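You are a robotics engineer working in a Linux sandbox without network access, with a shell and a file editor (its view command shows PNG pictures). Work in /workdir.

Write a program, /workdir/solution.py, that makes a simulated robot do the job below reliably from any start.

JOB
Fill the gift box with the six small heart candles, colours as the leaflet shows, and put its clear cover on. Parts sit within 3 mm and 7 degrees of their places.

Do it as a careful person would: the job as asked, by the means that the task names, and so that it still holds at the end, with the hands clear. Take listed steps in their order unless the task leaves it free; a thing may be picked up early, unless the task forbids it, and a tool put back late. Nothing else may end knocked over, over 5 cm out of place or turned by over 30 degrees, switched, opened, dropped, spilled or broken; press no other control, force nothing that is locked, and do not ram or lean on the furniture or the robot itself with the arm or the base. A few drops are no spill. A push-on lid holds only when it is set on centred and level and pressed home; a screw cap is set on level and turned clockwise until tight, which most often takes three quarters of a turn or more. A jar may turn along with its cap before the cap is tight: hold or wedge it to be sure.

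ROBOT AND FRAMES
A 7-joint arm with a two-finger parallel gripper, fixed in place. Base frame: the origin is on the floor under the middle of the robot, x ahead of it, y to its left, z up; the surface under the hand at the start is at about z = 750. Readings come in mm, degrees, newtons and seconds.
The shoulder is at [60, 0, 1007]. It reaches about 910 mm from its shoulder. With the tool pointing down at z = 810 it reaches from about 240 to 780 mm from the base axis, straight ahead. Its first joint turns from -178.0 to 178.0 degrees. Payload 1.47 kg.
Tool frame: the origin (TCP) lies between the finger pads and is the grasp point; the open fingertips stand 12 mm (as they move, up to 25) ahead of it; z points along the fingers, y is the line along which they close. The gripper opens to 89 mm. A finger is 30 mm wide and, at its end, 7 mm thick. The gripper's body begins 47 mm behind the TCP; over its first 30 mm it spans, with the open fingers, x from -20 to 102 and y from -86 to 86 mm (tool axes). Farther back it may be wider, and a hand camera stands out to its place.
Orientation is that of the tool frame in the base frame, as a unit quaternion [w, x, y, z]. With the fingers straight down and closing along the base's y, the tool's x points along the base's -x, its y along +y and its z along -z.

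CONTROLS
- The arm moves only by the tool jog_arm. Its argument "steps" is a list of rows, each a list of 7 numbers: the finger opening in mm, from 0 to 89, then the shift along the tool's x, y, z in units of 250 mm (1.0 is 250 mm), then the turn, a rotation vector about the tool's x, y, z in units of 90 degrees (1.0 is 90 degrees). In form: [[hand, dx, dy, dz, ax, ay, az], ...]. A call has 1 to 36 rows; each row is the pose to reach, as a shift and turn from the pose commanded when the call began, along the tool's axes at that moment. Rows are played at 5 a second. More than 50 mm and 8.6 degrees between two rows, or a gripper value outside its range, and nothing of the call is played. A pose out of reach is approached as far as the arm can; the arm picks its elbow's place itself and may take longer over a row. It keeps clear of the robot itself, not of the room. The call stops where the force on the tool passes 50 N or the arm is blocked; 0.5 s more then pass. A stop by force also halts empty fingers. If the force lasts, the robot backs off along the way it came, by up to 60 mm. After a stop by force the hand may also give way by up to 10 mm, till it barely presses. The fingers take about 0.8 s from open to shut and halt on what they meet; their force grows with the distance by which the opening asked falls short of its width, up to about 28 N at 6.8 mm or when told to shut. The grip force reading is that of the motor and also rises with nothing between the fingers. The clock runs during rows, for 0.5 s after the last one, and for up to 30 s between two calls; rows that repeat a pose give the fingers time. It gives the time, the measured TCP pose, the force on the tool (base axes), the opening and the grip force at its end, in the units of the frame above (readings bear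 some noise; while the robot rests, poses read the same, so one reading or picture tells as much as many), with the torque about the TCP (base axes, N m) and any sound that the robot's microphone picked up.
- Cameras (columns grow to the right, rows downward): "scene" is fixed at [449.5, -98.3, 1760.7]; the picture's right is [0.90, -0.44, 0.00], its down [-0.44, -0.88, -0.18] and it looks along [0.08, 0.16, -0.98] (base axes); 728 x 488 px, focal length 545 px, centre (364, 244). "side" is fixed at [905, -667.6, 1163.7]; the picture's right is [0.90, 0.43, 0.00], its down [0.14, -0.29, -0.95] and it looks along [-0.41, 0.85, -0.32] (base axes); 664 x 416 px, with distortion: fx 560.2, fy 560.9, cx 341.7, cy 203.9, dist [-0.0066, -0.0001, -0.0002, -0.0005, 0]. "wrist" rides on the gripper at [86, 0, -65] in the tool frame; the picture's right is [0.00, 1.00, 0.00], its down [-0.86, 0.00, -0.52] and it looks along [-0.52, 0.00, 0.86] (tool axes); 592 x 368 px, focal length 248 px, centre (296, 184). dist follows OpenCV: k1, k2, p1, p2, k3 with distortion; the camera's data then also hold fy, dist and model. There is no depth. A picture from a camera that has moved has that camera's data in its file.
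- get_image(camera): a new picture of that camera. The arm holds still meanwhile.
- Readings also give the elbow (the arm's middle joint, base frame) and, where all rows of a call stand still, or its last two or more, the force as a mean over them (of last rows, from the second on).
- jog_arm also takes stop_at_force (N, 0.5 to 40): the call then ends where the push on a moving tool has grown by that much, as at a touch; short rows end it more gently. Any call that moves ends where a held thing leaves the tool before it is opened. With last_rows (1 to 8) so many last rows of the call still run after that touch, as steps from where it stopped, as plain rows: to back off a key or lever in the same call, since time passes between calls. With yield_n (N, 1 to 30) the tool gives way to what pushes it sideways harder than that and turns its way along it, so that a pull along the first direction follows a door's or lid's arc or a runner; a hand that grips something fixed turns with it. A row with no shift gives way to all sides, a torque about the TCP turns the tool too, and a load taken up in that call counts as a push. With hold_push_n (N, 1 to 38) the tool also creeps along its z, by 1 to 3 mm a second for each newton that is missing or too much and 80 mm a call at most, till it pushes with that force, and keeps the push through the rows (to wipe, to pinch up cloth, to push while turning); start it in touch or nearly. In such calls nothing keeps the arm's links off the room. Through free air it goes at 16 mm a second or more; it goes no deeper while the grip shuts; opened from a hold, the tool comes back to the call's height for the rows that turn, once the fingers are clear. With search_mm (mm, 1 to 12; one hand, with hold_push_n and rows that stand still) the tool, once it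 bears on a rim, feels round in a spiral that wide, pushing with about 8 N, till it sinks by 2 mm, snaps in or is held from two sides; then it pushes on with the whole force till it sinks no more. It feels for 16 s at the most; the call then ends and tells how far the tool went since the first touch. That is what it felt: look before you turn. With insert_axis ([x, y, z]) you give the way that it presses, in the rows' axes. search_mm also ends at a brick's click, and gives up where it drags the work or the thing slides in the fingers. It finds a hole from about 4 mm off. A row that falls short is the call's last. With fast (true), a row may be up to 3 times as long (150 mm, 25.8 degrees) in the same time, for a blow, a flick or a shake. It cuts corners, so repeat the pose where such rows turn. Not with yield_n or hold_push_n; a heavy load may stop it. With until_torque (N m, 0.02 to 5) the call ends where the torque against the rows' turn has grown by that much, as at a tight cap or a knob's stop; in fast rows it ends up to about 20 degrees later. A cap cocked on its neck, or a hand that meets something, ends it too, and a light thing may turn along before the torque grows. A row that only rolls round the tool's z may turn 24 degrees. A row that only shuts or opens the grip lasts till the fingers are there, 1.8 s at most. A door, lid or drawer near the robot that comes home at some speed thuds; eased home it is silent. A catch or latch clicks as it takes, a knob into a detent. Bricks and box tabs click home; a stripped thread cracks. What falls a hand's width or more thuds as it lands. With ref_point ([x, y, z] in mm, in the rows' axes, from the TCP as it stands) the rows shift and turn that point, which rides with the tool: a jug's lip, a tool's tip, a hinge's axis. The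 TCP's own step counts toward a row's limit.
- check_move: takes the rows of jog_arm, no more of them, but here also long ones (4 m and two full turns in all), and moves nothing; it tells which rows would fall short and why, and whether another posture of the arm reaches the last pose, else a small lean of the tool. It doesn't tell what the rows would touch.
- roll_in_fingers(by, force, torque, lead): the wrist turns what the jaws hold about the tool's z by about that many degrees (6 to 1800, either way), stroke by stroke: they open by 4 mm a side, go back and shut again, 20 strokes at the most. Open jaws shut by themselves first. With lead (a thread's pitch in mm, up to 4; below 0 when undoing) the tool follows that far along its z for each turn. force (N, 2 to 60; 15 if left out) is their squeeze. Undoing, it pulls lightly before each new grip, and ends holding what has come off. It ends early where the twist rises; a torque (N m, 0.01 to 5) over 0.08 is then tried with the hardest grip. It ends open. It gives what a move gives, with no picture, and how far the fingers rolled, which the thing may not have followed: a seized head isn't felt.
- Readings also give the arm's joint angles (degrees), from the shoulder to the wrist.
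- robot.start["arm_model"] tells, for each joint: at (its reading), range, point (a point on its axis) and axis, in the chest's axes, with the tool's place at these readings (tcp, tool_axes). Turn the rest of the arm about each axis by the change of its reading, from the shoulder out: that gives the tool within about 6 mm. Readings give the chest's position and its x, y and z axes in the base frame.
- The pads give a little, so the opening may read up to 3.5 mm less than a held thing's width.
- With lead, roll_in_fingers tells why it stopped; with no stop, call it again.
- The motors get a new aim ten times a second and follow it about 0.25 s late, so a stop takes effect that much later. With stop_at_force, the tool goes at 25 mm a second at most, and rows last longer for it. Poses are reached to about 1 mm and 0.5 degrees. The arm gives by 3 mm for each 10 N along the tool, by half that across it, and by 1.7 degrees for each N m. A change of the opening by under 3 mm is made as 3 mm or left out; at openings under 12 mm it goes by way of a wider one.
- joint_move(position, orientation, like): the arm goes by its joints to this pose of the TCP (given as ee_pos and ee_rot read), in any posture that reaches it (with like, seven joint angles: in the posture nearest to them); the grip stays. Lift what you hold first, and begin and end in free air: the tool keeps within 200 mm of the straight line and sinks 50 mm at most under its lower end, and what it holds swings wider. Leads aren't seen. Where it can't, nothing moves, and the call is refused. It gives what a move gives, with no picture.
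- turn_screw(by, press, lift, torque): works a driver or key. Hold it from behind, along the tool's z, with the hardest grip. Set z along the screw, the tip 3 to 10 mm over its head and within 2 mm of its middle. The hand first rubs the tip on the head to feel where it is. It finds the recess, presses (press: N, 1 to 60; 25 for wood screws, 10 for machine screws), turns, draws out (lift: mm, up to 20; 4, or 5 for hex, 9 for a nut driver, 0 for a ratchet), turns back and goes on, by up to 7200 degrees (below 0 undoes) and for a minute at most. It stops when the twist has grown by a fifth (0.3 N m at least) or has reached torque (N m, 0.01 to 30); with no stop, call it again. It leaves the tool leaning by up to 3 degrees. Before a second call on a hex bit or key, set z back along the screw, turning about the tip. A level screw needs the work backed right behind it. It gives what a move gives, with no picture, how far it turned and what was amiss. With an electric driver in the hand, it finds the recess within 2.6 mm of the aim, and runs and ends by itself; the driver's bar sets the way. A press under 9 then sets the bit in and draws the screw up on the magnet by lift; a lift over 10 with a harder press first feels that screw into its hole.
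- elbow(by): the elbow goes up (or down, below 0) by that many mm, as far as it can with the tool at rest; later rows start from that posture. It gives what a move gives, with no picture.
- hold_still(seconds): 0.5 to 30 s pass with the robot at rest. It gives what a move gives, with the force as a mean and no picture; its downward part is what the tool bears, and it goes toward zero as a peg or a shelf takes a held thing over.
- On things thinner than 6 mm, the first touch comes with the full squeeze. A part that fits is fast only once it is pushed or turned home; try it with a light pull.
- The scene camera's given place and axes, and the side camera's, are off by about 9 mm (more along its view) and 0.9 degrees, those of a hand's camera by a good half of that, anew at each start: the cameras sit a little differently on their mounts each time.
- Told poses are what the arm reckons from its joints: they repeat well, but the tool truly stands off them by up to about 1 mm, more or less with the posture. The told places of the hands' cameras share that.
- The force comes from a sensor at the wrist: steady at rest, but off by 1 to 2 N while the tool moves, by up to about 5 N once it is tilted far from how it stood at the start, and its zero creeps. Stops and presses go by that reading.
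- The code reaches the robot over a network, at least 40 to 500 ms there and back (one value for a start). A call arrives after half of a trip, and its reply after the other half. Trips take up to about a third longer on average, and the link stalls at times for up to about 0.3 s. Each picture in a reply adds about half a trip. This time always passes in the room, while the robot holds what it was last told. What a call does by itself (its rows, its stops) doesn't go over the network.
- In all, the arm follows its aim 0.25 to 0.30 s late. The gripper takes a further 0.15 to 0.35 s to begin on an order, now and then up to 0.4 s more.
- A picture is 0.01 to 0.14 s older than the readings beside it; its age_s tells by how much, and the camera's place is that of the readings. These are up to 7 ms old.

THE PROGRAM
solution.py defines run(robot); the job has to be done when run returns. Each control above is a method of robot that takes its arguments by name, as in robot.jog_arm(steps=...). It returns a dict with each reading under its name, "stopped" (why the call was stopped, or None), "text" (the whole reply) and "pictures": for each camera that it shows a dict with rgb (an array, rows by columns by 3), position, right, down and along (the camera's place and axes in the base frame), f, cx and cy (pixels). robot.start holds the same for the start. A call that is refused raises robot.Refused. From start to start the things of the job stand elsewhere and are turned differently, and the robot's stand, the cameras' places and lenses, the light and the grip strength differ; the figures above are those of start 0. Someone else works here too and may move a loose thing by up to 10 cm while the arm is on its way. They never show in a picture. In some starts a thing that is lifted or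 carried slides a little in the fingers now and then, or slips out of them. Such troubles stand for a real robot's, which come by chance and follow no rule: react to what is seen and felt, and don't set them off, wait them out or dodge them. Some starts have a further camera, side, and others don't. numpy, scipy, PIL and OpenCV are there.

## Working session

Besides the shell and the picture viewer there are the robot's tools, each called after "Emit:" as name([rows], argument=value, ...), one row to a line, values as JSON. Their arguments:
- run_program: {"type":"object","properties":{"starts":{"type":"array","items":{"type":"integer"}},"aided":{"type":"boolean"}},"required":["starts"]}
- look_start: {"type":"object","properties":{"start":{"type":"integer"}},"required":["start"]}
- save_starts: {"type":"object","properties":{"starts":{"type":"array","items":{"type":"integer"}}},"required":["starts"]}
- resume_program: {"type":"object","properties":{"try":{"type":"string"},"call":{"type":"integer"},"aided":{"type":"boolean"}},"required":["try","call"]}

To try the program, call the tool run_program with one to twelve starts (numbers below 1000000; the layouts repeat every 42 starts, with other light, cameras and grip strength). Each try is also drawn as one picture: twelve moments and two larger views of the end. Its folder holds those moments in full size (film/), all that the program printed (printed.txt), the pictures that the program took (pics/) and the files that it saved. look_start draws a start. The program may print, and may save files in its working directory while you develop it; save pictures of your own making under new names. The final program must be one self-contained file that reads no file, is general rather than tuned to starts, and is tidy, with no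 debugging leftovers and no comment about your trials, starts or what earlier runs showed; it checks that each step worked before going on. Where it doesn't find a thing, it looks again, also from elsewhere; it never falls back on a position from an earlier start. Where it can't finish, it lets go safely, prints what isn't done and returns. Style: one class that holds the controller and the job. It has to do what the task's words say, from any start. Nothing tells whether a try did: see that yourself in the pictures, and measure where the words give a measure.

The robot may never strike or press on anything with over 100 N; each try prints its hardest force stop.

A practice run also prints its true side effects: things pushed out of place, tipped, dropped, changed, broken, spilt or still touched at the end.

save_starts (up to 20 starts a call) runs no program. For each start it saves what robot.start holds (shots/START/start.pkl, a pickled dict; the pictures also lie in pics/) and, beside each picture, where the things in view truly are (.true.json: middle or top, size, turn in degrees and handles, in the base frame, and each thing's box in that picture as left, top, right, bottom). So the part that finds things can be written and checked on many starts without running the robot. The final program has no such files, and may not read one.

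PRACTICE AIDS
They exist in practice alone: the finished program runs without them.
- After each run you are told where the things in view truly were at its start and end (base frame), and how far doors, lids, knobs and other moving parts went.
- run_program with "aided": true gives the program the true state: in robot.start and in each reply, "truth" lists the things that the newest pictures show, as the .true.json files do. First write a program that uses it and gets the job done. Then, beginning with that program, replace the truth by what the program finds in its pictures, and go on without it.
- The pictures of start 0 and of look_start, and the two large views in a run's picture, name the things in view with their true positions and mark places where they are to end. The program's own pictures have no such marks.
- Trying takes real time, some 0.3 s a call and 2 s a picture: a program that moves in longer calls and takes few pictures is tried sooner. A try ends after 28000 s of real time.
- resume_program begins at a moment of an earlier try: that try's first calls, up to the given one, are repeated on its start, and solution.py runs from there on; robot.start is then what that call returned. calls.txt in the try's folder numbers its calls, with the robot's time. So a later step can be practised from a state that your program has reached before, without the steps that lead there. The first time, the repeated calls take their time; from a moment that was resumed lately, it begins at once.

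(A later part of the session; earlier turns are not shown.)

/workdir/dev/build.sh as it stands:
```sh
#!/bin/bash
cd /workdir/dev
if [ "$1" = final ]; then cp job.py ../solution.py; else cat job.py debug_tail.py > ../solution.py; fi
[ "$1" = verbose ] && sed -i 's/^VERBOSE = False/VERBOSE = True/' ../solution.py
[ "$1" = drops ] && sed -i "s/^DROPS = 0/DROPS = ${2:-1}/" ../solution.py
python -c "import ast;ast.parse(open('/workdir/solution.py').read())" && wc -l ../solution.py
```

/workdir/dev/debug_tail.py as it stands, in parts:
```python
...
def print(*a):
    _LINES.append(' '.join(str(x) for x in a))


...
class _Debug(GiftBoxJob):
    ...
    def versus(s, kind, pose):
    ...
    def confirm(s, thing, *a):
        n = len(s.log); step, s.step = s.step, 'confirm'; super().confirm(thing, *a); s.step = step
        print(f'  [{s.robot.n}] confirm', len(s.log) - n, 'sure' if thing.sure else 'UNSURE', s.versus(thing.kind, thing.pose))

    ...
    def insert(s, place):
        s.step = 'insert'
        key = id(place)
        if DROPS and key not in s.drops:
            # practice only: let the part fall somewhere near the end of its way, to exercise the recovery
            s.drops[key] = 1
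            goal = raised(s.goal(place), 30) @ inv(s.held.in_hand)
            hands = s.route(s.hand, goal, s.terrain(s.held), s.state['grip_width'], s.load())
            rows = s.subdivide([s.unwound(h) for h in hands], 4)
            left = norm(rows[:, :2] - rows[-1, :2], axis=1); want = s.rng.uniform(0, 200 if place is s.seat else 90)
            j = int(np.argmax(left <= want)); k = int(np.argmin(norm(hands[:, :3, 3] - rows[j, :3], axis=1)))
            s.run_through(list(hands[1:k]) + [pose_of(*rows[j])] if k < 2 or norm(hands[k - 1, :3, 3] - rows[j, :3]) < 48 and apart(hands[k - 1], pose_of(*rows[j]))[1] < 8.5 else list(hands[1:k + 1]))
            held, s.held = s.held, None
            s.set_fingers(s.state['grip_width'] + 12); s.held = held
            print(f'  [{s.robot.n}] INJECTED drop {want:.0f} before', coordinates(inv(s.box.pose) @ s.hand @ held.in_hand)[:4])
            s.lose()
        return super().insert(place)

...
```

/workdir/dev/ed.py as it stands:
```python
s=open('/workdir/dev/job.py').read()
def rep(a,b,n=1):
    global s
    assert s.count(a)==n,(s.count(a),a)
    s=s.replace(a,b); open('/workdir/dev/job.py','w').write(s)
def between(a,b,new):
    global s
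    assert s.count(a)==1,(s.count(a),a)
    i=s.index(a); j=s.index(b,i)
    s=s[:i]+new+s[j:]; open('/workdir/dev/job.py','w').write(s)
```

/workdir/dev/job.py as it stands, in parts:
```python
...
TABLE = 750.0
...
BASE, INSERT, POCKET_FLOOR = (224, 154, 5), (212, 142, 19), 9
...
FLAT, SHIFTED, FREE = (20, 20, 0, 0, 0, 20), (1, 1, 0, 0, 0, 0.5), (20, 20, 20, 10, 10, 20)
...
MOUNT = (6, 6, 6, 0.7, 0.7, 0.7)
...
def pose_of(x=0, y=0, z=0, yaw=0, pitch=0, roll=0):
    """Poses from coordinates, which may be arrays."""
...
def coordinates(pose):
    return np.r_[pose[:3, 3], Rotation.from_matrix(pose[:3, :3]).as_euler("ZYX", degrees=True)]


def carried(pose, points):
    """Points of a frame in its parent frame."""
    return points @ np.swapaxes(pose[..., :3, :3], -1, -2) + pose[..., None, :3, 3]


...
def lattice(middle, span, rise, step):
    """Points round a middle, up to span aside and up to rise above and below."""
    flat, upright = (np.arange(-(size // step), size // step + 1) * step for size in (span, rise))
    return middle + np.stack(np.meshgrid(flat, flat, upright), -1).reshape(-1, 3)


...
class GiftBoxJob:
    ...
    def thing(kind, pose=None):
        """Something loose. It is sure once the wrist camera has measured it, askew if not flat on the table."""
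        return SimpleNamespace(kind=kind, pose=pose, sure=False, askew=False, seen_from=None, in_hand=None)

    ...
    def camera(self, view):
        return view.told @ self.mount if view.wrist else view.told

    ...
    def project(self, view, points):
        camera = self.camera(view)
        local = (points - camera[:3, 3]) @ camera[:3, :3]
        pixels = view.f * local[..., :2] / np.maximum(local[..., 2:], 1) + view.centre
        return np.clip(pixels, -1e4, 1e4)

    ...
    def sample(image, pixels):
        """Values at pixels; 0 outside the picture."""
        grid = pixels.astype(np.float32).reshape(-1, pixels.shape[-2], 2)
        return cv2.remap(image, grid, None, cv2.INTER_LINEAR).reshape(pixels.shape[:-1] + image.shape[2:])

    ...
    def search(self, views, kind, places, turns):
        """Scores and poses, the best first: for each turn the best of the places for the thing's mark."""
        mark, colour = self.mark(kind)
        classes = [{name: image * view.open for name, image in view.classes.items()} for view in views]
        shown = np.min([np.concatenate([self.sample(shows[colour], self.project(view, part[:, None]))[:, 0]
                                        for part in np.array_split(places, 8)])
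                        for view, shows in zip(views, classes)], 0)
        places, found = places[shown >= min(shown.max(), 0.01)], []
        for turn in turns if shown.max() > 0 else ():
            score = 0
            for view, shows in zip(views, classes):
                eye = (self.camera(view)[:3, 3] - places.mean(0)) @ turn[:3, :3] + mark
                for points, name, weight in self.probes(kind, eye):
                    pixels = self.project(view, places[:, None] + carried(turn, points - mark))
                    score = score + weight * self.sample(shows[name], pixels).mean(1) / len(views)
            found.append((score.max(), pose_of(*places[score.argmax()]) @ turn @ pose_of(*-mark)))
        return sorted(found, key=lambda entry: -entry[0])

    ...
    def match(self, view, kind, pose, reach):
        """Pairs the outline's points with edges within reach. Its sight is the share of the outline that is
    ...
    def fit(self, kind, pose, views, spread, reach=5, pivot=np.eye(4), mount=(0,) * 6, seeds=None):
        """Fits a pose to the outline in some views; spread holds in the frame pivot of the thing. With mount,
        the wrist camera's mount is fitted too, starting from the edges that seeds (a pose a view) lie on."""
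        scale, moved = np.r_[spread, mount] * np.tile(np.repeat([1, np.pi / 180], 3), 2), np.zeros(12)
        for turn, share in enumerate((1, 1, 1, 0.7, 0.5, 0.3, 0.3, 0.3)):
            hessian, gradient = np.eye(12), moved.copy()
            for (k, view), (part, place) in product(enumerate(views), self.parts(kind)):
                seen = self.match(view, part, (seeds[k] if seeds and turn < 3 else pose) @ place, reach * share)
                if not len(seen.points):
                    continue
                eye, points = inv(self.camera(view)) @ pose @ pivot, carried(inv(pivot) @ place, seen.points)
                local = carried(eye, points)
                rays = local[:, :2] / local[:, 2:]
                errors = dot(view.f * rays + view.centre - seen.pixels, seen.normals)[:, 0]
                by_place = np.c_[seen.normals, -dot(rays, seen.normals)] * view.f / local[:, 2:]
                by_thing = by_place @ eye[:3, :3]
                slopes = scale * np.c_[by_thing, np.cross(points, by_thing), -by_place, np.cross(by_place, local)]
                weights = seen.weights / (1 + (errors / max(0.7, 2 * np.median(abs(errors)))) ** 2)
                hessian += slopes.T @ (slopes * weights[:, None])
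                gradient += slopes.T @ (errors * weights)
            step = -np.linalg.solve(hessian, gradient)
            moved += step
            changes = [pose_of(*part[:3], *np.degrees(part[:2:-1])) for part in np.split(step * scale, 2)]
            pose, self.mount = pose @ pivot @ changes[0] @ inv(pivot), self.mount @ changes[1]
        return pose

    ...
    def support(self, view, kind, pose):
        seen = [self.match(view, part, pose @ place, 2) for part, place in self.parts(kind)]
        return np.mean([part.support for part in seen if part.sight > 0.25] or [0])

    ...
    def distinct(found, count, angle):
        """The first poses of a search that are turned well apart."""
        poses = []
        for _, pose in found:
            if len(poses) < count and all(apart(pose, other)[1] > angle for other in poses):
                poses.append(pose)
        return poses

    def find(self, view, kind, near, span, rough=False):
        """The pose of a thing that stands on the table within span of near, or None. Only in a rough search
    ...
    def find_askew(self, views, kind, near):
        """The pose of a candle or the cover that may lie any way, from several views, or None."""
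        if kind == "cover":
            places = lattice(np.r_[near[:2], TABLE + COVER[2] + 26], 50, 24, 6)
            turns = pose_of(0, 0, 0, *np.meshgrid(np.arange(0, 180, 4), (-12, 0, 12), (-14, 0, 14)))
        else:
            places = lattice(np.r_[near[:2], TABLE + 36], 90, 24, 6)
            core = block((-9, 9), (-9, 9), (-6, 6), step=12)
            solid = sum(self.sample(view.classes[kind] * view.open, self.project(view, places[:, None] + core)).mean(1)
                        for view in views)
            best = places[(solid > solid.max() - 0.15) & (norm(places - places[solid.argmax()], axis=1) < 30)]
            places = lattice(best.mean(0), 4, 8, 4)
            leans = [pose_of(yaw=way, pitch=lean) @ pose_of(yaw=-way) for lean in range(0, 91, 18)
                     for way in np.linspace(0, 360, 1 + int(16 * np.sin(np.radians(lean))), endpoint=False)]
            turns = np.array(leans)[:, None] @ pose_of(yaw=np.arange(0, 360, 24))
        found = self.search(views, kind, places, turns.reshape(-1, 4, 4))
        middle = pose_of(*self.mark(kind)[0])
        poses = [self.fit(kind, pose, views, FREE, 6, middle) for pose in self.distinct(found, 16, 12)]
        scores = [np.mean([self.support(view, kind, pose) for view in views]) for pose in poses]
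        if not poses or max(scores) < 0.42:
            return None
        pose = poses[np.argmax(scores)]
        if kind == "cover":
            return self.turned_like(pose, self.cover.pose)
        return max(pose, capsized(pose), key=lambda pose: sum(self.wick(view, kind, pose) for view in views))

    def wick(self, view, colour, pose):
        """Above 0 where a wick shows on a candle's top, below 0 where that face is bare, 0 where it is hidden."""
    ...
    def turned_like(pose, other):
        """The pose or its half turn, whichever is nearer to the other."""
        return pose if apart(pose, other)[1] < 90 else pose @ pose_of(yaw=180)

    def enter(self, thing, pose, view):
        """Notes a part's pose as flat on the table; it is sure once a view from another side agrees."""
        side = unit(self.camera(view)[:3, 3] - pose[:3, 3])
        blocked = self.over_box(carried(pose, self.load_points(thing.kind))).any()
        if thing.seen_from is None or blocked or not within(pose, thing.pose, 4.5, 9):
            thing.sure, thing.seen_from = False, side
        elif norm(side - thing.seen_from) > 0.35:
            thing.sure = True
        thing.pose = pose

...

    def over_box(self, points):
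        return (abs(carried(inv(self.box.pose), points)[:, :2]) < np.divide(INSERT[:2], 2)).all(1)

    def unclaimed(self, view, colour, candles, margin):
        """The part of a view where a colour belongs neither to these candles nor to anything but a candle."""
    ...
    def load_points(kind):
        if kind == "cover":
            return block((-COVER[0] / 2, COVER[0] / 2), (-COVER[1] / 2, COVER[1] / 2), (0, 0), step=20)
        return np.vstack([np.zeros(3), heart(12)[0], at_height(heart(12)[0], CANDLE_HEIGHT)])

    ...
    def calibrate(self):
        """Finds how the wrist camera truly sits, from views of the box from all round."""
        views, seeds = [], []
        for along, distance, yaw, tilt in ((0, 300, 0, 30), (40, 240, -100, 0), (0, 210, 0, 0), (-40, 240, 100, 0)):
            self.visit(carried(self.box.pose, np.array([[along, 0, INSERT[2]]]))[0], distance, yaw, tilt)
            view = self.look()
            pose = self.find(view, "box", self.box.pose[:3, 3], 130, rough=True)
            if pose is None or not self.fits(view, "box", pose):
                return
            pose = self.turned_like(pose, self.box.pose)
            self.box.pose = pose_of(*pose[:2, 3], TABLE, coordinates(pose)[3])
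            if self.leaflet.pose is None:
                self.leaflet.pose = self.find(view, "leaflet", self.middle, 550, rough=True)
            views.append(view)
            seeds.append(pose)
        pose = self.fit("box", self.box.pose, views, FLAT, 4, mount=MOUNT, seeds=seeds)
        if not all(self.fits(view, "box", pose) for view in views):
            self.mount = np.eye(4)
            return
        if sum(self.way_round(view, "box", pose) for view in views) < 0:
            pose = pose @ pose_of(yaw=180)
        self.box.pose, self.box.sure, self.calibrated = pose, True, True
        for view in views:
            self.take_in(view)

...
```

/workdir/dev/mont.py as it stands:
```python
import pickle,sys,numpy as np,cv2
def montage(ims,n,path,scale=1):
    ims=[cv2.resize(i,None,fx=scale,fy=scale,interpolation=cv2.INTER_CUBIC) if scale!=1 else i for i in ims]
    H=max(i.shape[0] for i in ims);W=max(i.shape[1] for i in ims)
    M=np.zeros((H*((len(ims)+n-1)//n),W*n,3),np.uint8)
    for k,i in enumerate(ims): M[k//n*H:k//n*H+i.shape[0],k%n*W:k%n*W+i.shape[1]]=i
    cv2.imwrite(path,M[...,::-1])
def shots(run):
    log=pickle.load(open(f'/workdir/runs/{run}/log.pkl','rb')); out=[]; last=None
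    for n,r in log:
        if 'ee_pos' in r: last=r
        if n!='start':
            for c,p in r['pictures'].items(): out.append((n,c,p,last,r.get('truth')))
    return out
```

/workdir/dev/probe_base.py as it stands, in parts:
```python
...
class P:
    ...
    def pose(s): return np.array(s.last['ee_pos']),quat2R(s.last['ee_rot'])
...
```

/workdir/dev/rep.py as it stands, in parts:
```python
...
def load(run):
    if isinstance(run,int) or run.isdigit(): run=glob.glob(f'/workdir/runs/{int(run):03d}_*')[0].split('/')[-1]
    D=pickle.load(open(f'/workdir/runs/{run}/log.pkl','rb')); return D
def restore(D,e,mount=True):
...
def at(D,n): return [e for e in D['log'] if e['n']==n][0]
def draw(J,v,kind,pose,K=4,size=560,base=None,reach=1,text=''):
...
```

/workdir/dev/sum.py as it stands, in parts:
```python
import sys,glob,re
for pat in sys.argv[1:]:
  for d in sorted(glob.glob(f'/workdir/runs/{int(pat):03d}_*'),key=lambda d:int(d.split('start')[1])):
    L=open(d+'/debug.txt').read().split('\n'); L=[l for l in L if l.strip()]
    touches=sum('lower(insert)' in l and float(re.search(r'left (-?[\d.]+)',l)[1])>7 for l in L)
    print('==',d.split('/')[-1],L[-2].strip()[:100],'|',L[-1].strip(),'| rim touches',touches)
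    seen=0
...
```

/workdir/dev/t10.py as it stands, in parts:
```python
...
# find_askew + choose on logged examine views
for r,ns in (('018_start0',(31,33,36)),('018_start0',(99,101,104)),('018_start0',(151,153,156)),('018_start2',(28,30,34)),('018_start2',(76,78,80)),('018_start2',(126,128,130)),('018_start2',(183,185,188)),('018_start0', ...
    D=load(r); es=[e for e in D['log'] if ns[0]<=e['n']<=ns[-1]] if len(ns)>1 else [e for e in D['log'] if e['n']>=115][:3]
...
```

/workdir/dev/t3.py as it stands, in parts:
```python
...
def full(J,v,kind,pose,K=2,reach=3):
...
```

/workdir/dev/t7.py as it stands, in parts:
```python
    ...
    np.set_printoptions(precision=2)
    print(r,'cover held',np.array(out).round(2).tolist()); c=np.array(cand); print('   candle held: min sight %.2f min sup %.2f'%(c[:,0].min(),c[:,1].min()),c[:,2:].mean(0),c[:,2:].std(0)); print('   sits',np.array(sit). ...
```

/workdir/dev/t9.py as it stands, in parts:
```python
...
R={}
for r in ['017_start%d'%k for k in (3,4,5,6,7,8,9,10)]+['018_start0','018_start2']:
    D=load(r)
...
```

```bash
cd /workdir/dev && python sum.py 19 | cut -c1-180
```

```text
== 019_start0 The box is filled and its cover is on. | calls 406 clock 670.2 cpu 46 | rim touches 6
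    [25] INJECTED drop 59 before [-125.     7.1   39.   -23.5]
    Setback with the red candle: it slipped out of the fingers
    [29] MOVED small red heart candle [500.0, 311.0, 762.0] 164.0 tilt 0
    [29] MOVED small red heart candle [508.0, 253.0, 768.0] -113.0 tilt 26
    EXAMINE [29, 31, 34] near [510.3 248.4] ('red[ 509.5  248.7    7.3 -111.5  -14.5   18.6] err[-1.  -0.2  0.4] yaw1.5 tilt26', 'lean 23', [0.83, 0.82, 0.91]) 1.8s
    [46] MOVED small red heart candle [533.0, 391.0, 762.0] -100.0 tilt 0
    [70] MOVED small purple heart candle [491.0, 398.0, 762.0] 167.0 tilt 0
    [70] NOT THERE
    [81] INJECTED drop 30 before [-30.8  37.9  56.3 -16.6]
    Setback with the purple candle: it slipped out of the fingers
    [85] MOVED small purple heart candle [610.0, 200.0, 781.0] -58.0 tilt 0
    EXAMINE [85, 87, 90] near [606.5 217.9] ('purple[610.  200.   19.3 -58.8  -1.8   0.4] err[-0.3  0.3  0.3] yaw-0.8 tilt0', 'lean 2', [0.76, 0.78, 0.78]) 1.8s
    [90] confirm 3 UNSURE purple[622.3 187.4   0.  -52.6   0.    0. ] err[ 12.3 -12.6 -19. ] yaw5.4 tilt0
    [101] MOVED small purple heart candle [573.0, 390.0, 762.0] -39.0 tilt 0
    [131] INJECTED drop 23 before [76.1 11.8 38.6 -8.3]
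    Setback with the teal candle: it slipped out of the fingers
    [135] MOVED small teal heart candle [652.0, 98.0, 781.0] -55.0 tilt 0
    EXAMINE [135, 137, 140] near [650.  116.6] ('teal[651.   98.7  19.  -55.3  -0.7   0.5] err[-1.1  0.7 -0. ] yaw-0.3 tilt0', 'lean 1', [0.8, 0.88, 0.89]) 1.9s
    [140] confirm 3 UNSURE teal[636.7  95.    0.  -58.9   0.    0. ] err[-15.3  -3.  -19. ] yaw-3.9 tilt0
    [185] INJECTED drop 87 before [ -16.6 -102.1   32.8   62. ]
    Setback with the teal candle: it slipped out of the fingers
    [189] MOVED small teal heart candle [493.0, 96.0, 764.0] 17.0 tilt 7
    [240] INJECTED drop 67 before [-70.  -10.1  56.1 -51.8]
    Setback with the red candle: it slipped out of the fingers
    [244] MOVED small red heart candle [545.0, 189.0, 794.0] -100.0 tilt 0
    EXAMINE [244, 246, 249] near [519.8 180.2] ('red[ 548.7  194.8   41.5  123.2   52.  -106.3] err[-4.5 -2.7 -4.5] yaw-136.8 tilt0', 'lean 100', [0.71, 0.51, 0.64]) 1.6s
    [260] MOVED small red heart candle [485.0, 280.0, 773.0] -1.0 tilt 90
    EXAMINE [262, 264, 267] near [481.8 287.6] ('red[483.4 268.4  22.9  -1.6  -0.4 -90.6] err[-1.3  0.4 -0.2] yaw-0.6 tilt90', 'lean 91', [0.9, 0.9, 0.97]) 1.7s
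    [279] MOVED small red heart candle [457.0, 277.0, 762.0] 150.0 tilt 0
    [311] INJECTED drop 58 before [ 21.  -55.   56.6  12.8]
    Setback with the purple candle: it slipped out of the fingers
    [315] MOVED small purple heart candle [589.0, 76.0, 781.0] 0.0 tilt 0
    EXAMINE [315, 317, 320] near [591.6  93. ] ('purple[588.9  75.8  19.6   1.9  -1.2  -1.8] err[-0.4  0.2  0.6] yaw1.9 tilt0', 'lean 2', [0.82, 0.81, 0.86]) 1.7s
    [320] confirm 3 UNSURE purple[595.8  61.8   0.   -1.4   0.    0. ] err[  6.8 -14.2 -19. ] yaw-1.4 tilt0
    [331] MOVED small purple heart candle [531.0, -10.0, 762.0] -62.0 tilt 0
    [364] INJECTED drop 149 before [148.1 -10.6  56.2  54.7]
    Setback with the cover: it slipped out of the fingers
    [368] MOVED clear gift box cover [675.0, 28.0, 796.0] 0.0 tilt 13
    EXAMINE [368, 370, 372] near [669.9  32.1] ('cover[674.3  35.1  16.7   0.5  -0.   12.9] err[-0.7  0.4 -0. ] yaw0.5 tilt13', 'lean 13', [0.96, 0.8, 0.81]) 0.8s
    [384] MOVED clear gift box cover [734.0, -50.0, 780.0] 40.0 tilt 0
== 019_start2 Not done: 6 of the candles, and the cover. | calls 38 clock 78.0 cpu 7 | rim touches 0
    CAL False [0.0, 0.0, 0.0, 0.0, 0.0, 0.0] box[669.8 141.8   0.  140.1   0.    0. ] err[-3.2  7.8  0.5] yaw-179.9 tilt0 leaflet False [1003.3   79.4  750.   -45.     0.     0. ]
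    CAL False [0.0, 0.0, 0.0, 0.0, 0.0, 0.0] box[670.  141.5   0.  140.    0.    0. ] err[-3.   7.5  0.5] yaw-180.0 tilt0 leaflet False [1003.3   79.4  750.   -45.     0.     0. ]
    CAL False [0.0, 0.0, 0.0, 0.0, 0.0, 0.0] box[670.1 141.    0.  140.    0.    0. ] err[-2.9  7.   0.5] yaw180.0 tilt0 leaflet False [1003.2   79.5  750.   -45.     0.     0. ]
    Stopped: the box could not be found and measured
== 019_start4 The box is filled and its cover is on. | calls 354 clock 635.4 cpu 41 | rim touches 2
    [25] INJECTED drop 18 before [-69.3  18.5  38.2   7. ]
    Setback with the red candle: it slipped out of the fingers
    EXAMINE [29, 31, 34] near [604.3 245.8] ('red[606.1 238.4   9.1 -38.6  -1.3  -0.4] err[-0.  -0.4  0.1] yaw-0.6 tilt0', 'lean 1', [0.88, 0.95, 0.73]) 1.7s
    [44] INJECTED drop 9 before [-6.7 31.9 54.8 -0.3]
    Setback with the purple candle: it slipped out of the fingers
    [48] MOVED small purple heart candle [662.0, 205.0, 777.0] -40.0 tilt 21
    EXAMINE [48, 50, 53] near [657.9 221.1] ('purple[664.  208.2  16.9 -41.    5.2  16.3] err[ 0.6 -0.   1.4] yaw-1.0 tilt21', 'lean 17', [0.84, 0.77, 0.8]) 1.7s
    [53] confirm 3 UNSURE purple[679.4 196.7   0.   67.4   0.    0. ] err[ 17.4  -8.3 -15. ] yaw107.4 tilt21
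    [66] MOVED heart gift box [636.0, 173.0, 759.0] -38.0 tilt 0
    [66] MOVED small purple heart candle [512.0, 311.0, 762.0] -88.0 tilt 0
    [98] INJECTED drop 22 before [67.3 14.7 38.5  2.6]
    Setback with the teal candle: it slipped out of the fingers
    [102] MOVED small teal heart candle [710.0, 155.0, 778.0] -39.0 tilt 16
    EXAMINE [102, 104, 106] near [714.1 143.9] ('teal[707.  154.7  16.3 -39.2  12.5  -9.1] err[ 0.1 -0.4 -0.2] yaw-0.2 tilt16', 'lean 15', [0.89, 0.92, 0.95]) 1.8s
    [106] confirm 3 UNSURE teal[698.  140.8   0.  -35.9   0.    0. ] err[-12.  -14.2 -16. ] yaw3.1 tilt16
    [117] MOVED small teal heart candle [598.0, 30.0, 762.0] 90.0 tilt 0
    [156] INJECTED drop 55 before [-108.8  -62.2   36.    37.3]
    Setback with the teal candle: it slipped out of the fingers
    [160] MOVED small teal heart candle [510.0, 203.0, 775.0] 8.0 tilt 34
    EXAMINE [160, 162, 164] near [512.5 195.7] ('teal[515.4 198.7  14.6   8.1 -24.  -23.7] err[ 0.3 -0.2 -0.4] yaw0.1 tilt34', 'lean 33', [0.9, 0.87, 0.94]) 1.7s
    [164] confirm 3 UNSURE teal[513.8 191.    0.   -1.2   0.    0. ] err[  3.8 -12.  -13. ] yaw-9.2 tilt34
    [208] INJECTED drop 76 before [-48.2  25.3  55.6  60.1]
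    Setback with the red candle: it slipped out of the fingers
    [212] MOVED small red heart candle [617.0, 199.0, 781.0] 12.0 tilt 0
    EXAMINE [212, 214, 216] near [613.7 222.2] ('red[617.  201.   20.7  12.4  -2.2   5. ] err[-0.2  0.9  1.6] yaw0.4 tilt0', 'lean 5', [0.76, 0.75, 0.81]) 1.9s
    [228] MOVED small red heart candle [476.0, 232.0, 762.0] -4.0 tilt 0
    [257] INJECTED drop 62 before [ 10.5 -18.8  55.8 -11.3]
    Setback with the purple candle: it slipped out of the fingers
    [261] MOVED small purple heart candle [640.0, 160.0, 793.0] -29.0 tilt 48
    EXAMINE [261, 263, 266] near [618.1 157.9] ('purple[636.2 152.4  35.4 -29.7  -0.2 -46.3] err[ 0.5 -0.1  0.7] yaw-0.7 tilt48', 'lean 46', [0.76, 0.8, 0.9]) 1.7s
    [279] MOVED small purple heart candle [596.0, 34.0, 762.0] 169.0 tilt 0
    [313] INJECTED drop 100 before [ 93.2 -35.9  56.5  37.5]
    Setback with the cover: it slipped out of the fingers
    [317] MOVED clear gift box cover [692.0, 98.0, 796.0] 0.0 tilt 13
    EXAMINE [317, 319, 321] near [689.3 101.5] ('cover[692.1 104.3  16.5  -0.7   0.2  12.7] err[ 0.1 -0.3 -0.3] yaw-0.7 tilt13', 'lean 13', [0.93, 0.83, 0.82]) 0.7s
    [332] MOVED clear gift box cover [475.0, 312.0, 780.0] 40.0 tilt 0
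```

```bash
cd /workdir/dev && head -14 ../runs/019_start2/debug.txt | cut -c1-200; cat > t8.py <<'E'
from rep import *
from t3 import full
D=load('019_start2'); ims=[]
for e in D['log'][:6]:
    if not e['wrist']: continue
    J,v=restore(D,e); p=J.find(v,'box',J.box.pose[:3,3],130,rough=True)
    print(e['n'],p is not None and (coordinates(p),round(J.support(v,'box',p),2),round(J.match(v,'box',p,2).sight,2)))
    ims.append(full(J,v,'box',p if p is not None else J.box.pose,1.3))
montage(ims[:4],2,'v/a.png')
E
python t8.py
```

```text
survey
  [1] joint_move n=0 t=3.2 pos=[279.0, -246.4, 1019.9] w=88.8 F=[-0.1, -0.1, -0.1] q=[-47, -29, -1, 136, -1, 74, 1] 
  [3] joint_move n=0 t=7.7 pos=[519.6, 136.9, 1019.7] w=88.8 F=[0.3, -0.2, -0.1] q=[12, 0, 5, 108, 0, 72, 0] 
CAL False [0.0, 0.0, 0.0, 0.0, 0.0, 0.0] box[669.8 141.8   0.  140.1   0.    0. ] err[-3.2  7.8  0.5] yaw-179.9 tilt0 leaflet False [1003.3   79.4  750.   -45.     0.     0. ]
    False cover[836.2 -39.3   0.   43.2   0.    0. ] err[36.2  0.7  0. ] yaw-0.8 tilt0
    False red[435.1 246.3   0.  -63.3   0.    0. ] err[34.1  7.3  0. ] yaw-0.3 tilt0
    False red[583.6  65.6   0.  134.6   0.    0. ] err[33.6  4.6  0. ] yaw-2.4 tilt0
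    False purple[ 481.3  325.4    0.  -176.6    0.     0. ] err[35.3  7.4  0. ] yaw-1.6 tilt0
    False purple[526.4 111.4   0.  158.8   0.    0. ] err[33.4  5.4  0. ] yaw-0.2 tilt0
    False teal[ 593.4  299.7    0.  -165.6    0.     0. ] err[35.4  7.7  0. ] yaw0.4 tilt0
    False teal[582.1 404.6   0.  -39.8   0.    0. ] err[36.1  9.6  0. ] yaw0.2 tilt0
survey
  [13] joint_move n=0 t=28.6 pos=[279.1, -247.3, 1020.3] w=88.8 F=[0.4, -0.1, 0.1] q=[-47, -29, -1, 135, 0, 74, 0] 
  [15] joint_move n=0 t=32.8 pos=[519.5, 136.8, 1020.1] w=88.8 F=[0.1, -0.1, 0.1] q=[11, 0, 6, 108, 0, 72, 0] 
5 (array([680.4, 129.7, 751.1, 140.2,  -0.1,   0.3]), np.float64(0.99), np.float64(1.0))
7 (array([672.2, 125.5, 746.5, 140.1,   0. ,  -0.2]), np.float64(0.99), np.float64(0.8))
9 (array([680.9, 134.7, 746.4, 140.1,  -0.2,   0.2]), np.float64(1.0), np.float64(0.83))
11 (array([669.8, 141.8, 747. , 140.1,   0. ,   0.1]), np.float64(0.99), np.float64(0.65))
```

View /workdir/dev/v/a.png

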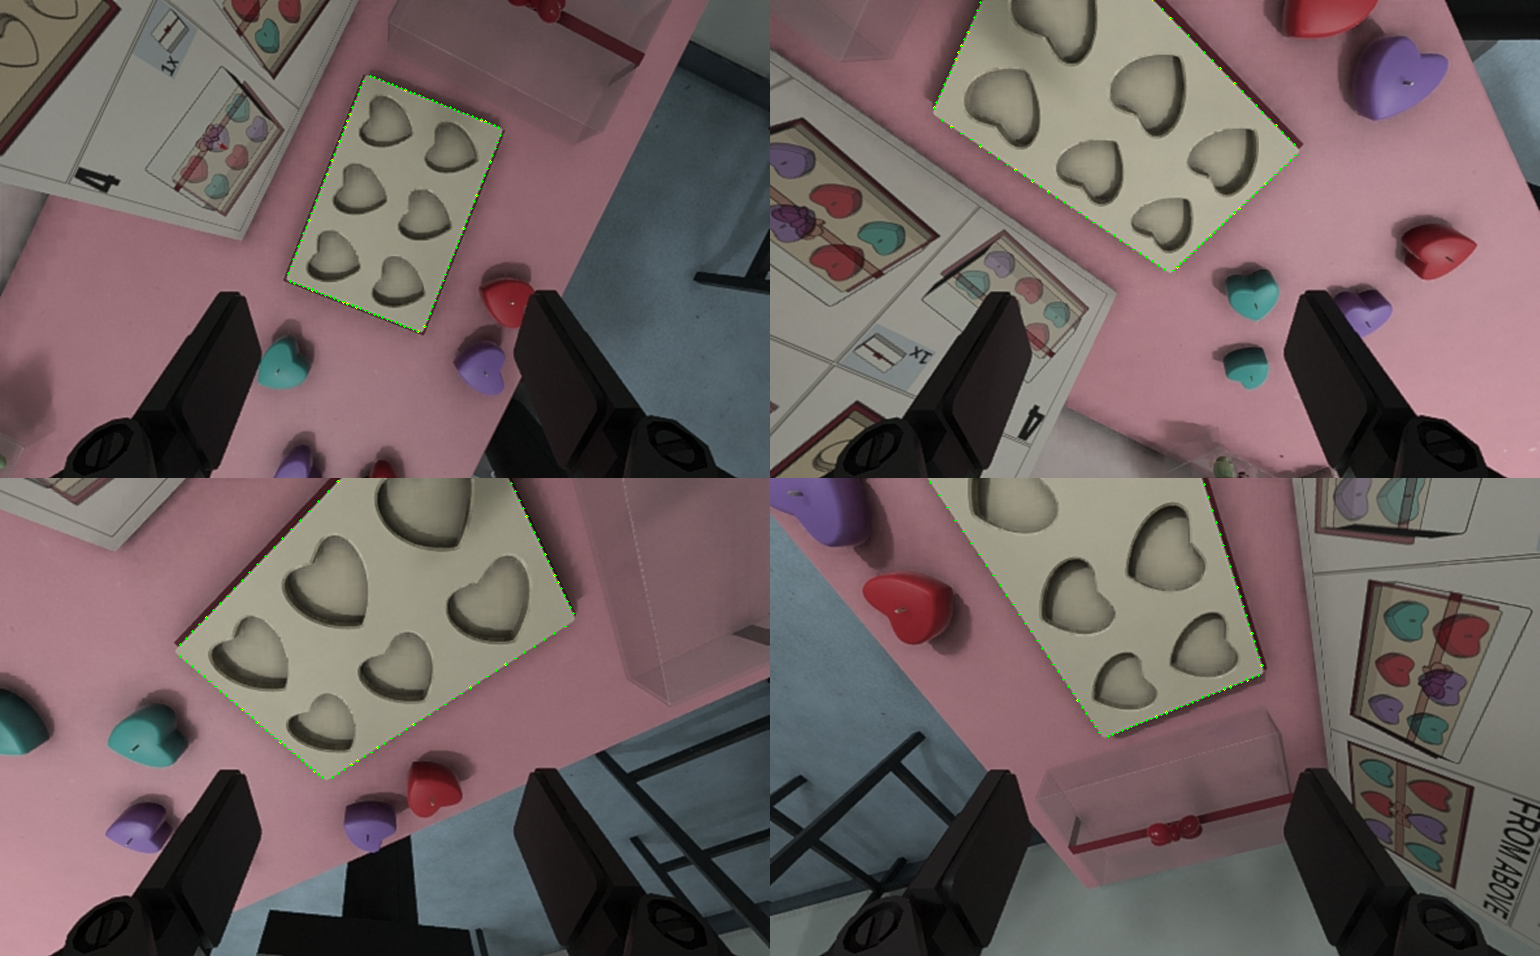

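```bash
cd /workdir/dev && cat > t8.py <<'E'
from rep import *
import sys
np.set_printoptions(precision=2)
for r in ['019_start2','018_start2','019_start0','019_start4']+['017_start%d'%k for k in (3,4,5,6,7,8,9,10)]:
    D=load(r); es=[e for e in D['log'] if e['wrist']][:4]; V=[];S=[]
    for e in es:
        J,v=restore(D,e); p=J.find(v,'box',J.box.pose[:3,3],130,rough=True); S.append(J.turned_like(p,J.box.pose)); V.append(v)
    p0=pose_of(*S[-1][:2,3],TABLE,coordinates(S[-1])[3])
    p=J.fit('box',p0,V,FLAT,4,mount=MOUNT,seeds=S)
    res=[coordinates(inv(p)@J.fit('box',p,[v],FLAT,4))[[0,1,3]].round(1).tolist() for v in V]
    print(r,coordinates(J.mount),[round(float(J.support(v,'box',p)),2) for v in V],res)
E
python t8.py
```

```text
019_start2 [-7.22 24.38  0.37  0.72 -0.82 -0.76] [0.5, 0.11, 0.11, 0.18] [[-0.2, 0.1, 0.3], [-2.0, -0.5, -0.5], [-3.8, -7.8, -0.0], [0.5, -1.6, -1.6]]
018_start2 [-0.25  9.9   1.68  0.4  -0.21  0.25] [0.98, 0.99, 0.99, 0.97] [[0.0, 0.1, 0.0], [-0.1, 0.0, 0.0], [0.0, -0.0, -0.1], [-0.2, -0.1, 0.1]]
019_start0 [ 5.27 -3.55  5.49  0.05  0.34 -0.25] [0.99, 0.99, 0.99, 0.99] [[-0.0, 0.1, 0.0], [-0.1, -0.0, 0.0], [0.0, -0.0, -0.0], [0.0, -0.0, -0.0]]
019_start4 [-0.47  1.53  9.6  -0.21  0.34 -0.19] [0.98, 0.99, 0.99, 0.99] [[0.1, -0.0, 0.0], [-0.0, -0.0, 0.1], [-0.0, 0.0, -0.0], [0.0, 0.0, 0.0]]
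017_start3 [ 1.11  2.6  -1.69  0.63  0.   -0.3 ] [0.99, 0.98, 0.98, 0.98] [[-0.0, -0.0, 0.0], [0.1, 0.0, 0.1], [0.0, -0.0, -0.0], [-0.1, 0.0, -0.0]]
017_start4 [ 0.44  1.94  9.72 -0.1   0.1  -0.12] [0.98, 0.98, 0.98, 0.98] [[0.0, 0.2, 0.0], [-0.2, -0.0, 0.1], [0.1, -0.0, -0.0], [-0.1, -0.1, 0.0]]
017_start5 [-0.64  3.85 -9.61 -0.19  0.49 -0.11] [0.98, 0.96, 0.97, 0.97] [[-0.0, 0.3, 0.1], [-0.3, -0.0, 0.1], [0.2, -0.0, -0.0], [-0.0, -0.2, -0.0]]
017_start6 [ 3.61 -2.48  4.44 -0.17 -0.33  0.04] [0.99, 0.99, 0.99, 0.98] [[-0.1, -0.1, 0.0], [0.1, -0.0, -0.0], [-0.0, -0.0, -0.0], [-0.1, 0.1, -0.0]]
017_start7 [-1.54  2.17  7.12 -0.33 -0.27  0.58] [0.99, 0.99, 0.98, 0.97] [[0.0, -0.0, -0.0], [0.0, 0.1, 0.1], [-0.0, -0.1, -0.1], [-0.2, 0.1, 0.0]]
017_start8 [-0.64  3.98  7.86  0.37  0.29  0.16] [0.97, 0.98, 0.95, 0.98] [[0.2, 0.1, 0.0], [-0.1, -0.1, 0.1], [-0.1, -0.0, -0.1], [0.1, 0.0, 0.0]]
017_start9 [-0.65  4.76 -1.26  0.54 -0.31  0.  ] [0.98, 0.99, 0.98, 0.98] [[0.1, 0.0, -0.0], [0.0, -0.0, 0.0], [-0.1, -0.0, -0.1], [-0.0, 0.0, 0.0]]
017_start10 [-2.5  -3.53 -7.55  0.03 -0.37 -0.11] [0.99, 0.98, 0.99, 0.98] [[0.0, -0.0, 0.1], [0.0, -0.0, -0.0], [-0.1, -0.0, 0.0], [0.0, 0.0, -0.1]]
```

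```bash
cd /workdir/dev && python - <<'E'
from ed import *
rep('''                seen = self.match(view, part, (seeds[k] if seeds and turn < 3 else pose) @ place, reach * share)
''','''                start = self.camera(view) @ seeds[k] if seeds and turn < 6 else pose
                seen = self.match(view, part, start @ place, reach * share)
''')
rep('''        the wrist camera's mount is fitted too, starting from the edges that seeds (a pose a view) lie on."""''',
'''        the wrist camera's mount is fitted too, from the edges that seeds (poses in each camera's frame) lie on."""''')
rep('''            seeds.append(pose)
''','''            seeds.append(inv(view.told) @ pose)
''')
E
cat > t8.py <<'E'
from rep import *
np.set_printoptions(precision=2)
rng=np.random.default_rng(0)
for r in ['019_start2','018_start2','019_start0','019_start4']+['017_start%d'%k for k in (3,4,5,6,7,8,9,10)]:
    D=load(r); es=[e for e in D['log'] if e['wrist']][:4]; V=[];S=[]
    for e in es:
        J,v=restore(D,e); p=J.find(v,'box',J.box.pose[:3,3],130,rough=True); S.append(inv(v.told)@J.turned_like(p,J.box.pose)); V.append(v)
    told=[v.told for v in V]; out=[]
    for k in range(6):
        E_=pose_of(*(rng.normal(size=6)*(6,6,6,.7,.7,.7)*(k>0)))
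        for v,t in zip(V,told): v.told=t@E_
        J.mount=np.eye(4); q=V[-1].told@S[-1]; p0=pose_of(*q[:2,3],TABLE,coordinates(q)[3])
        p=J.fit('box',p0,V,FLAT,4,mount=MOUNT,seeds=S)
        out.append((min(J.support(v,'box',p) for v in V),*coordinates(E_@J.mount)))
    out=np.array(out); print(r,'min sup %.2f'%out[:,0].min(),out[0,1:],'spread',out[:,1:].std(0))
E
python t8.py
```

```text
019_start2 min sup 0.96 [-1.06 10.    1.57  0.54 -0.1   0.25] spread [0.26 0.08 0.01 0.07 0.03 0.01]
018_start2 min sup 0.97 [-0.17  9.91  1.69  0.37 -0.22  0.26] spread [0.27 0.08 0.01 0.08 0.03 0.02]
019_start0 min sup 0.98 [ 5.27 -3.55  5.49  0.04  0.34 -0.25] spread [0.1  0.11 0.02 0.08 0.01 0.02]
019_start4 min sup 0.98 [-0.46  1.53  9.6  -0.21  0.33 -0.19] spread [0.14 0.09 0.01 0.07 0.01 0.01]
017_start3 min sup 0.98 [ 1.09  2.62 -1.7   0.63  0.01 -0.3 ] spread [0.19 0.09 0.01 0.11 0.01 0.01]
017_start4 min sup 0.98 [ 0.44  1.94  9.72 -0.09  0.1  -0.12] spread [0.12 0.07 0.01 0.1  0.01 0.01]
017_start5 min sup 0.96 [-0.63  3.84 -9.61 -0.19  0.49 -0.12] spread [0.21 0.08 0.02 0.08 0.03 0.02]
017_start6 min sup 0.98 [ 3.62 -2.48  4.44 -0.17 -0.33  0.04] spread [0.11 0.04 0.01 0.05 0.01 0.01]
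017_start7 min sup 0.96 [-1.55  2.15  7.11 -0.33 -0.27  0.57] spread [0.09 0.13 0.03 0.16 0.04 0.02]
017_start8 min sup 0.95 [-0.65  3.97  7.86  0.38  0.29  0.16] spread [0.21 0.06 0.01 0.1  0.02 0.01]
017_start9 min sup 0.98 [-0.69  4.79 -1.26  0.55 -0.31  0.01] spread [0.12 0.04 0.   0.05 0.01 0.01]
017_start10 min sup 0.98 [-2.53 -3.55 -7.55  0.03 -0.36 -0.11] spread [0.11 0.18 0.02 0.04 0.02 0.04]
```

```bash
cd /workdir/dev && cat > t8.py <<'E'
from rep import *
np.set_printoptions(precision=2)
D=load('019_start0'); es=[at(D,n) for n in (244,246,249)]
V=[restore(D,e)[1] for e in es]; J,v=restore(D,es[-1]); kind='red'
for v in V: v.open=J.unclaimed(v,kind,[c for c in J.candles if c.sure],1)
tp=pose_of(545,189,782,-100)
p=J.find_askew(V,kind,np.array([520,180,750.])); q=J.fit(kind,tp,V,FREE,6,pose_of(z=12))
for x in (p,q): print(coordinates(x),[(round(float(m.support),2),round(float(m.sight),2)) for m in (J.match(v,kind,x,2) for v in V)],[round(float(J.wick(v,kind,x)),2) for v in V])
montage([draw(J,v,kind,x,3,300,reach=2) for x in (p,q) for v in V],6,'v/a.png')
E
python t8.py; grep -n "lower(insert)\|inhand" ../runs/019_start0/debug.txt | cut -c1-190 | awk '/left (1[0-9]|[89])\./{print prev; print} {prev=$0}'
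```

```text
[ 548.66  194.66  791.43  123.38   50.72 -105.41] [(0.72, 0.85), (0.56, 0.55), (0.62, 0.85)] [0.0, 0.08, 0.0]
[543.71 188.53 781.99 -99.37  -0.97   0.82] [(0.75, 0.83), (0.87, 0.64), (0.89, 0.79)] [0.26, 0.0, 0.25]
87:  [167] inhand same sup0.79>0.79 teal [-1.6  0.7  0.7] yaw0.1 tilt0 | box [-0.6 -0.2  0.5] yaw-0.2 tilt0 0.99
88:  [169] lower(insert) left 11.2 [0.3 0.3]
105:  [203] inhand same sup0.78>0.78 teal [-4.3  0.6 -3.2] yaw-2.7 tilt9 | box [-0.9  0.3  0.5] yaw-0.2 tilt0 0.84
106:  [205] lower(insert) left 9.6 [0.6 0.3]
107:  [207] inhand CHANGE[ 1.9  0.6  1.   0.6 -1.3  1. ] sup0.63>0.78 teal [-1.9  0.2 -2. ] yaw-1.7 tilt9 | box [-0.5  0.4  0.5] yaw0.0 tilt0 0.77
108:  [209] lower(insert) left 9.4 [0.3 0.2]
109:  [211] inhand same sup0.80>0.80 teal [-2.7  0.8 -1.9] yaw-2.2 tilt7 | box [-0.7  0.5  0.5] yaw-0.0 tilt0 0.75
110:  [213] lower(insert) left 10.0 [-0.1 -0.1]
112:  [218] inhand same sup0.79>0.79 teal [-2.7  0.2 -2. ] yaw-2.4 tilt7 | box [-1.2  0.1  0.5] yaw0.4 tilt0 0.76
113:  [220] lower(insert) left 10.5 [0.3 0.6]
114:  [222] inhand same sup0.76>0.76 teal [-2.2  0.1 -2. ] yaw-2.4 tilt7 | box [-0.6 -0.2  0.5] yaw0.7 tilt0 0.75
115:  [224] lower(insert) left 10.1 [-0.7 -0. ]
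```

View /workdir/dev/v/a.png

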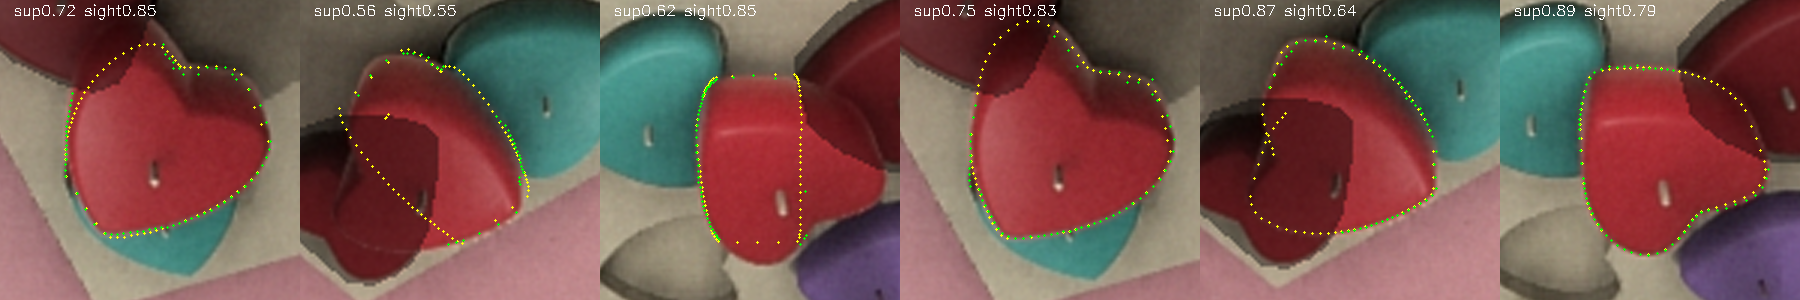

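```bash
cd /workdir/dev && python - <<'E'
from ed import *
rep('''        shown = np.min([np.concatenate([self.sample(shows[colour], self.project(view, part[:, None]))[:, 0]
                                        for part in np.array_split(places, 8)])
                        for view, shows in zip(views, classes)], 0)
''','''        shown = sum(np.concatenate([self.sample(shows[colour], self.project(view, part[:, None]))[:, 0]
                                    for part in np.array_split(places, 8)]) for view, shows in zip(views, classes))
''')
rep("places = lattice(best.mean(0), 4, 8, 4)","places = lattice(best.mean(0), 8, 8, 4)")
rep("self.distinct(found, 16, 12)","self.distinct(found, 24, 12)")
rep('''    def over_box(self, points):
        return (abs(carried(inv(self.box.pose), points)[:, :2]) < np.divide(INSERT[:2], 2)).all(1)''','''    def over_box(self, points, margin=0):
        return (abs(carried(inv(self.box.pose), points)[:, :2]) < np.divide(INSERT[:2], 2) + margin).all(1)''')
rep("self.load_points(thing.kind))).any()","self.load_points(thing.kind)), 8).any()")
s=open('debug_tail.py').read()
s=s.replace("want = s.rng.uniform(0, 200 if place is s.seat else 90)","want = s.rng.uniform(0, 200 if place is s.seat else 90) if s.rng.random() < 0.75 else s.rng.uniform(0, left[0])")
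s=s.replace("print(f'  [{s.robot.n}] confirm', len(s.log) - n, 'sure' if thing.sure else 'UNSURE', s.versus(thing.kind, thing.pose))","print(f'  [{s.robot.n}] confirm', len(s.log) - n, 'sure' if thing.sure else 'other', s.versus(thing.kind, thing.pose))")
open('debug_tail.py','w').write(s)
E
python t8.py; python t10.py | grep -v cost | cut -c1-120; ./build.sh drops 2
```

```text
[ 543.45  188.33  782.03 -100.34   -2.2    -0.95] [(0.78, 0.83), (0.87, 0.63), (0.89, 0.79)] [0.27, 0.0, 0.25]
[543.71 188.53 781.99 -99.37  -0.97   0.82] [(0.75, 0.83), (0.87, 0.64), (0.89, 0.79)] [0.26, 0.0, 0.25]
018_start0 [31, 33, 36] red [511.0, 254.0, 768.0] 26 err [-0.9  0.4  1.1] lean 25 wick [0.25, 0.17, 0.3] [0.0, 0.0, 0.0]
018_start0 [99, 101, 104] purple [617.0, 155.0, 779.0] 155 err [-1.   0.2  1.6] lean 156 wick [0.0, 0.0, 0.0] [-0.11, -0
018_start0 [151, 153, 156] teal [658.0, 106.0, 779.0] 18 err [-0.5  1.   0.2] lean 17 wick [0.27, 0.3, 0.21] [0.0, 0.0, 
018_start2 [28, 30, 34] red [641.0, 204.0, 771.0] 0 err [ 0.3 -0.3  0.1] lean 4 wick [0.28, 0.28, 0.28] [0.0, 0.0, 0.0] 
018_start2 [77, 80] purple [638.0, 196.0, 794.0] 0 err [-0.1  0.7  2.4] lean 13 wick [0.3, 0.23] [0.0, 0.0] 1.7s
018_start2 [126, 128, 130] purple [651.0, 178.0, 789.0] 31 err [ 0.7 -0.9  0.6] lean 35 wick [0.25, 0.28, 0.29] [0.0, 0.
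018_start2 [183, 185, 188] purple [650.0, 173.0, 788.0] 25 err [-0.1 -0.3  0.9] lean 29 wick [0.29, 0.0, 0.28] [0.0, 0.0
018_start0 [115, 117, 119] purple [573.0, 391.0, 762.0] 180 err [-0.2  0.4  1.3] lean 177 wick [0.0, 0.0, 0.0] [-0.2, -0
1484 ../solution.py
```

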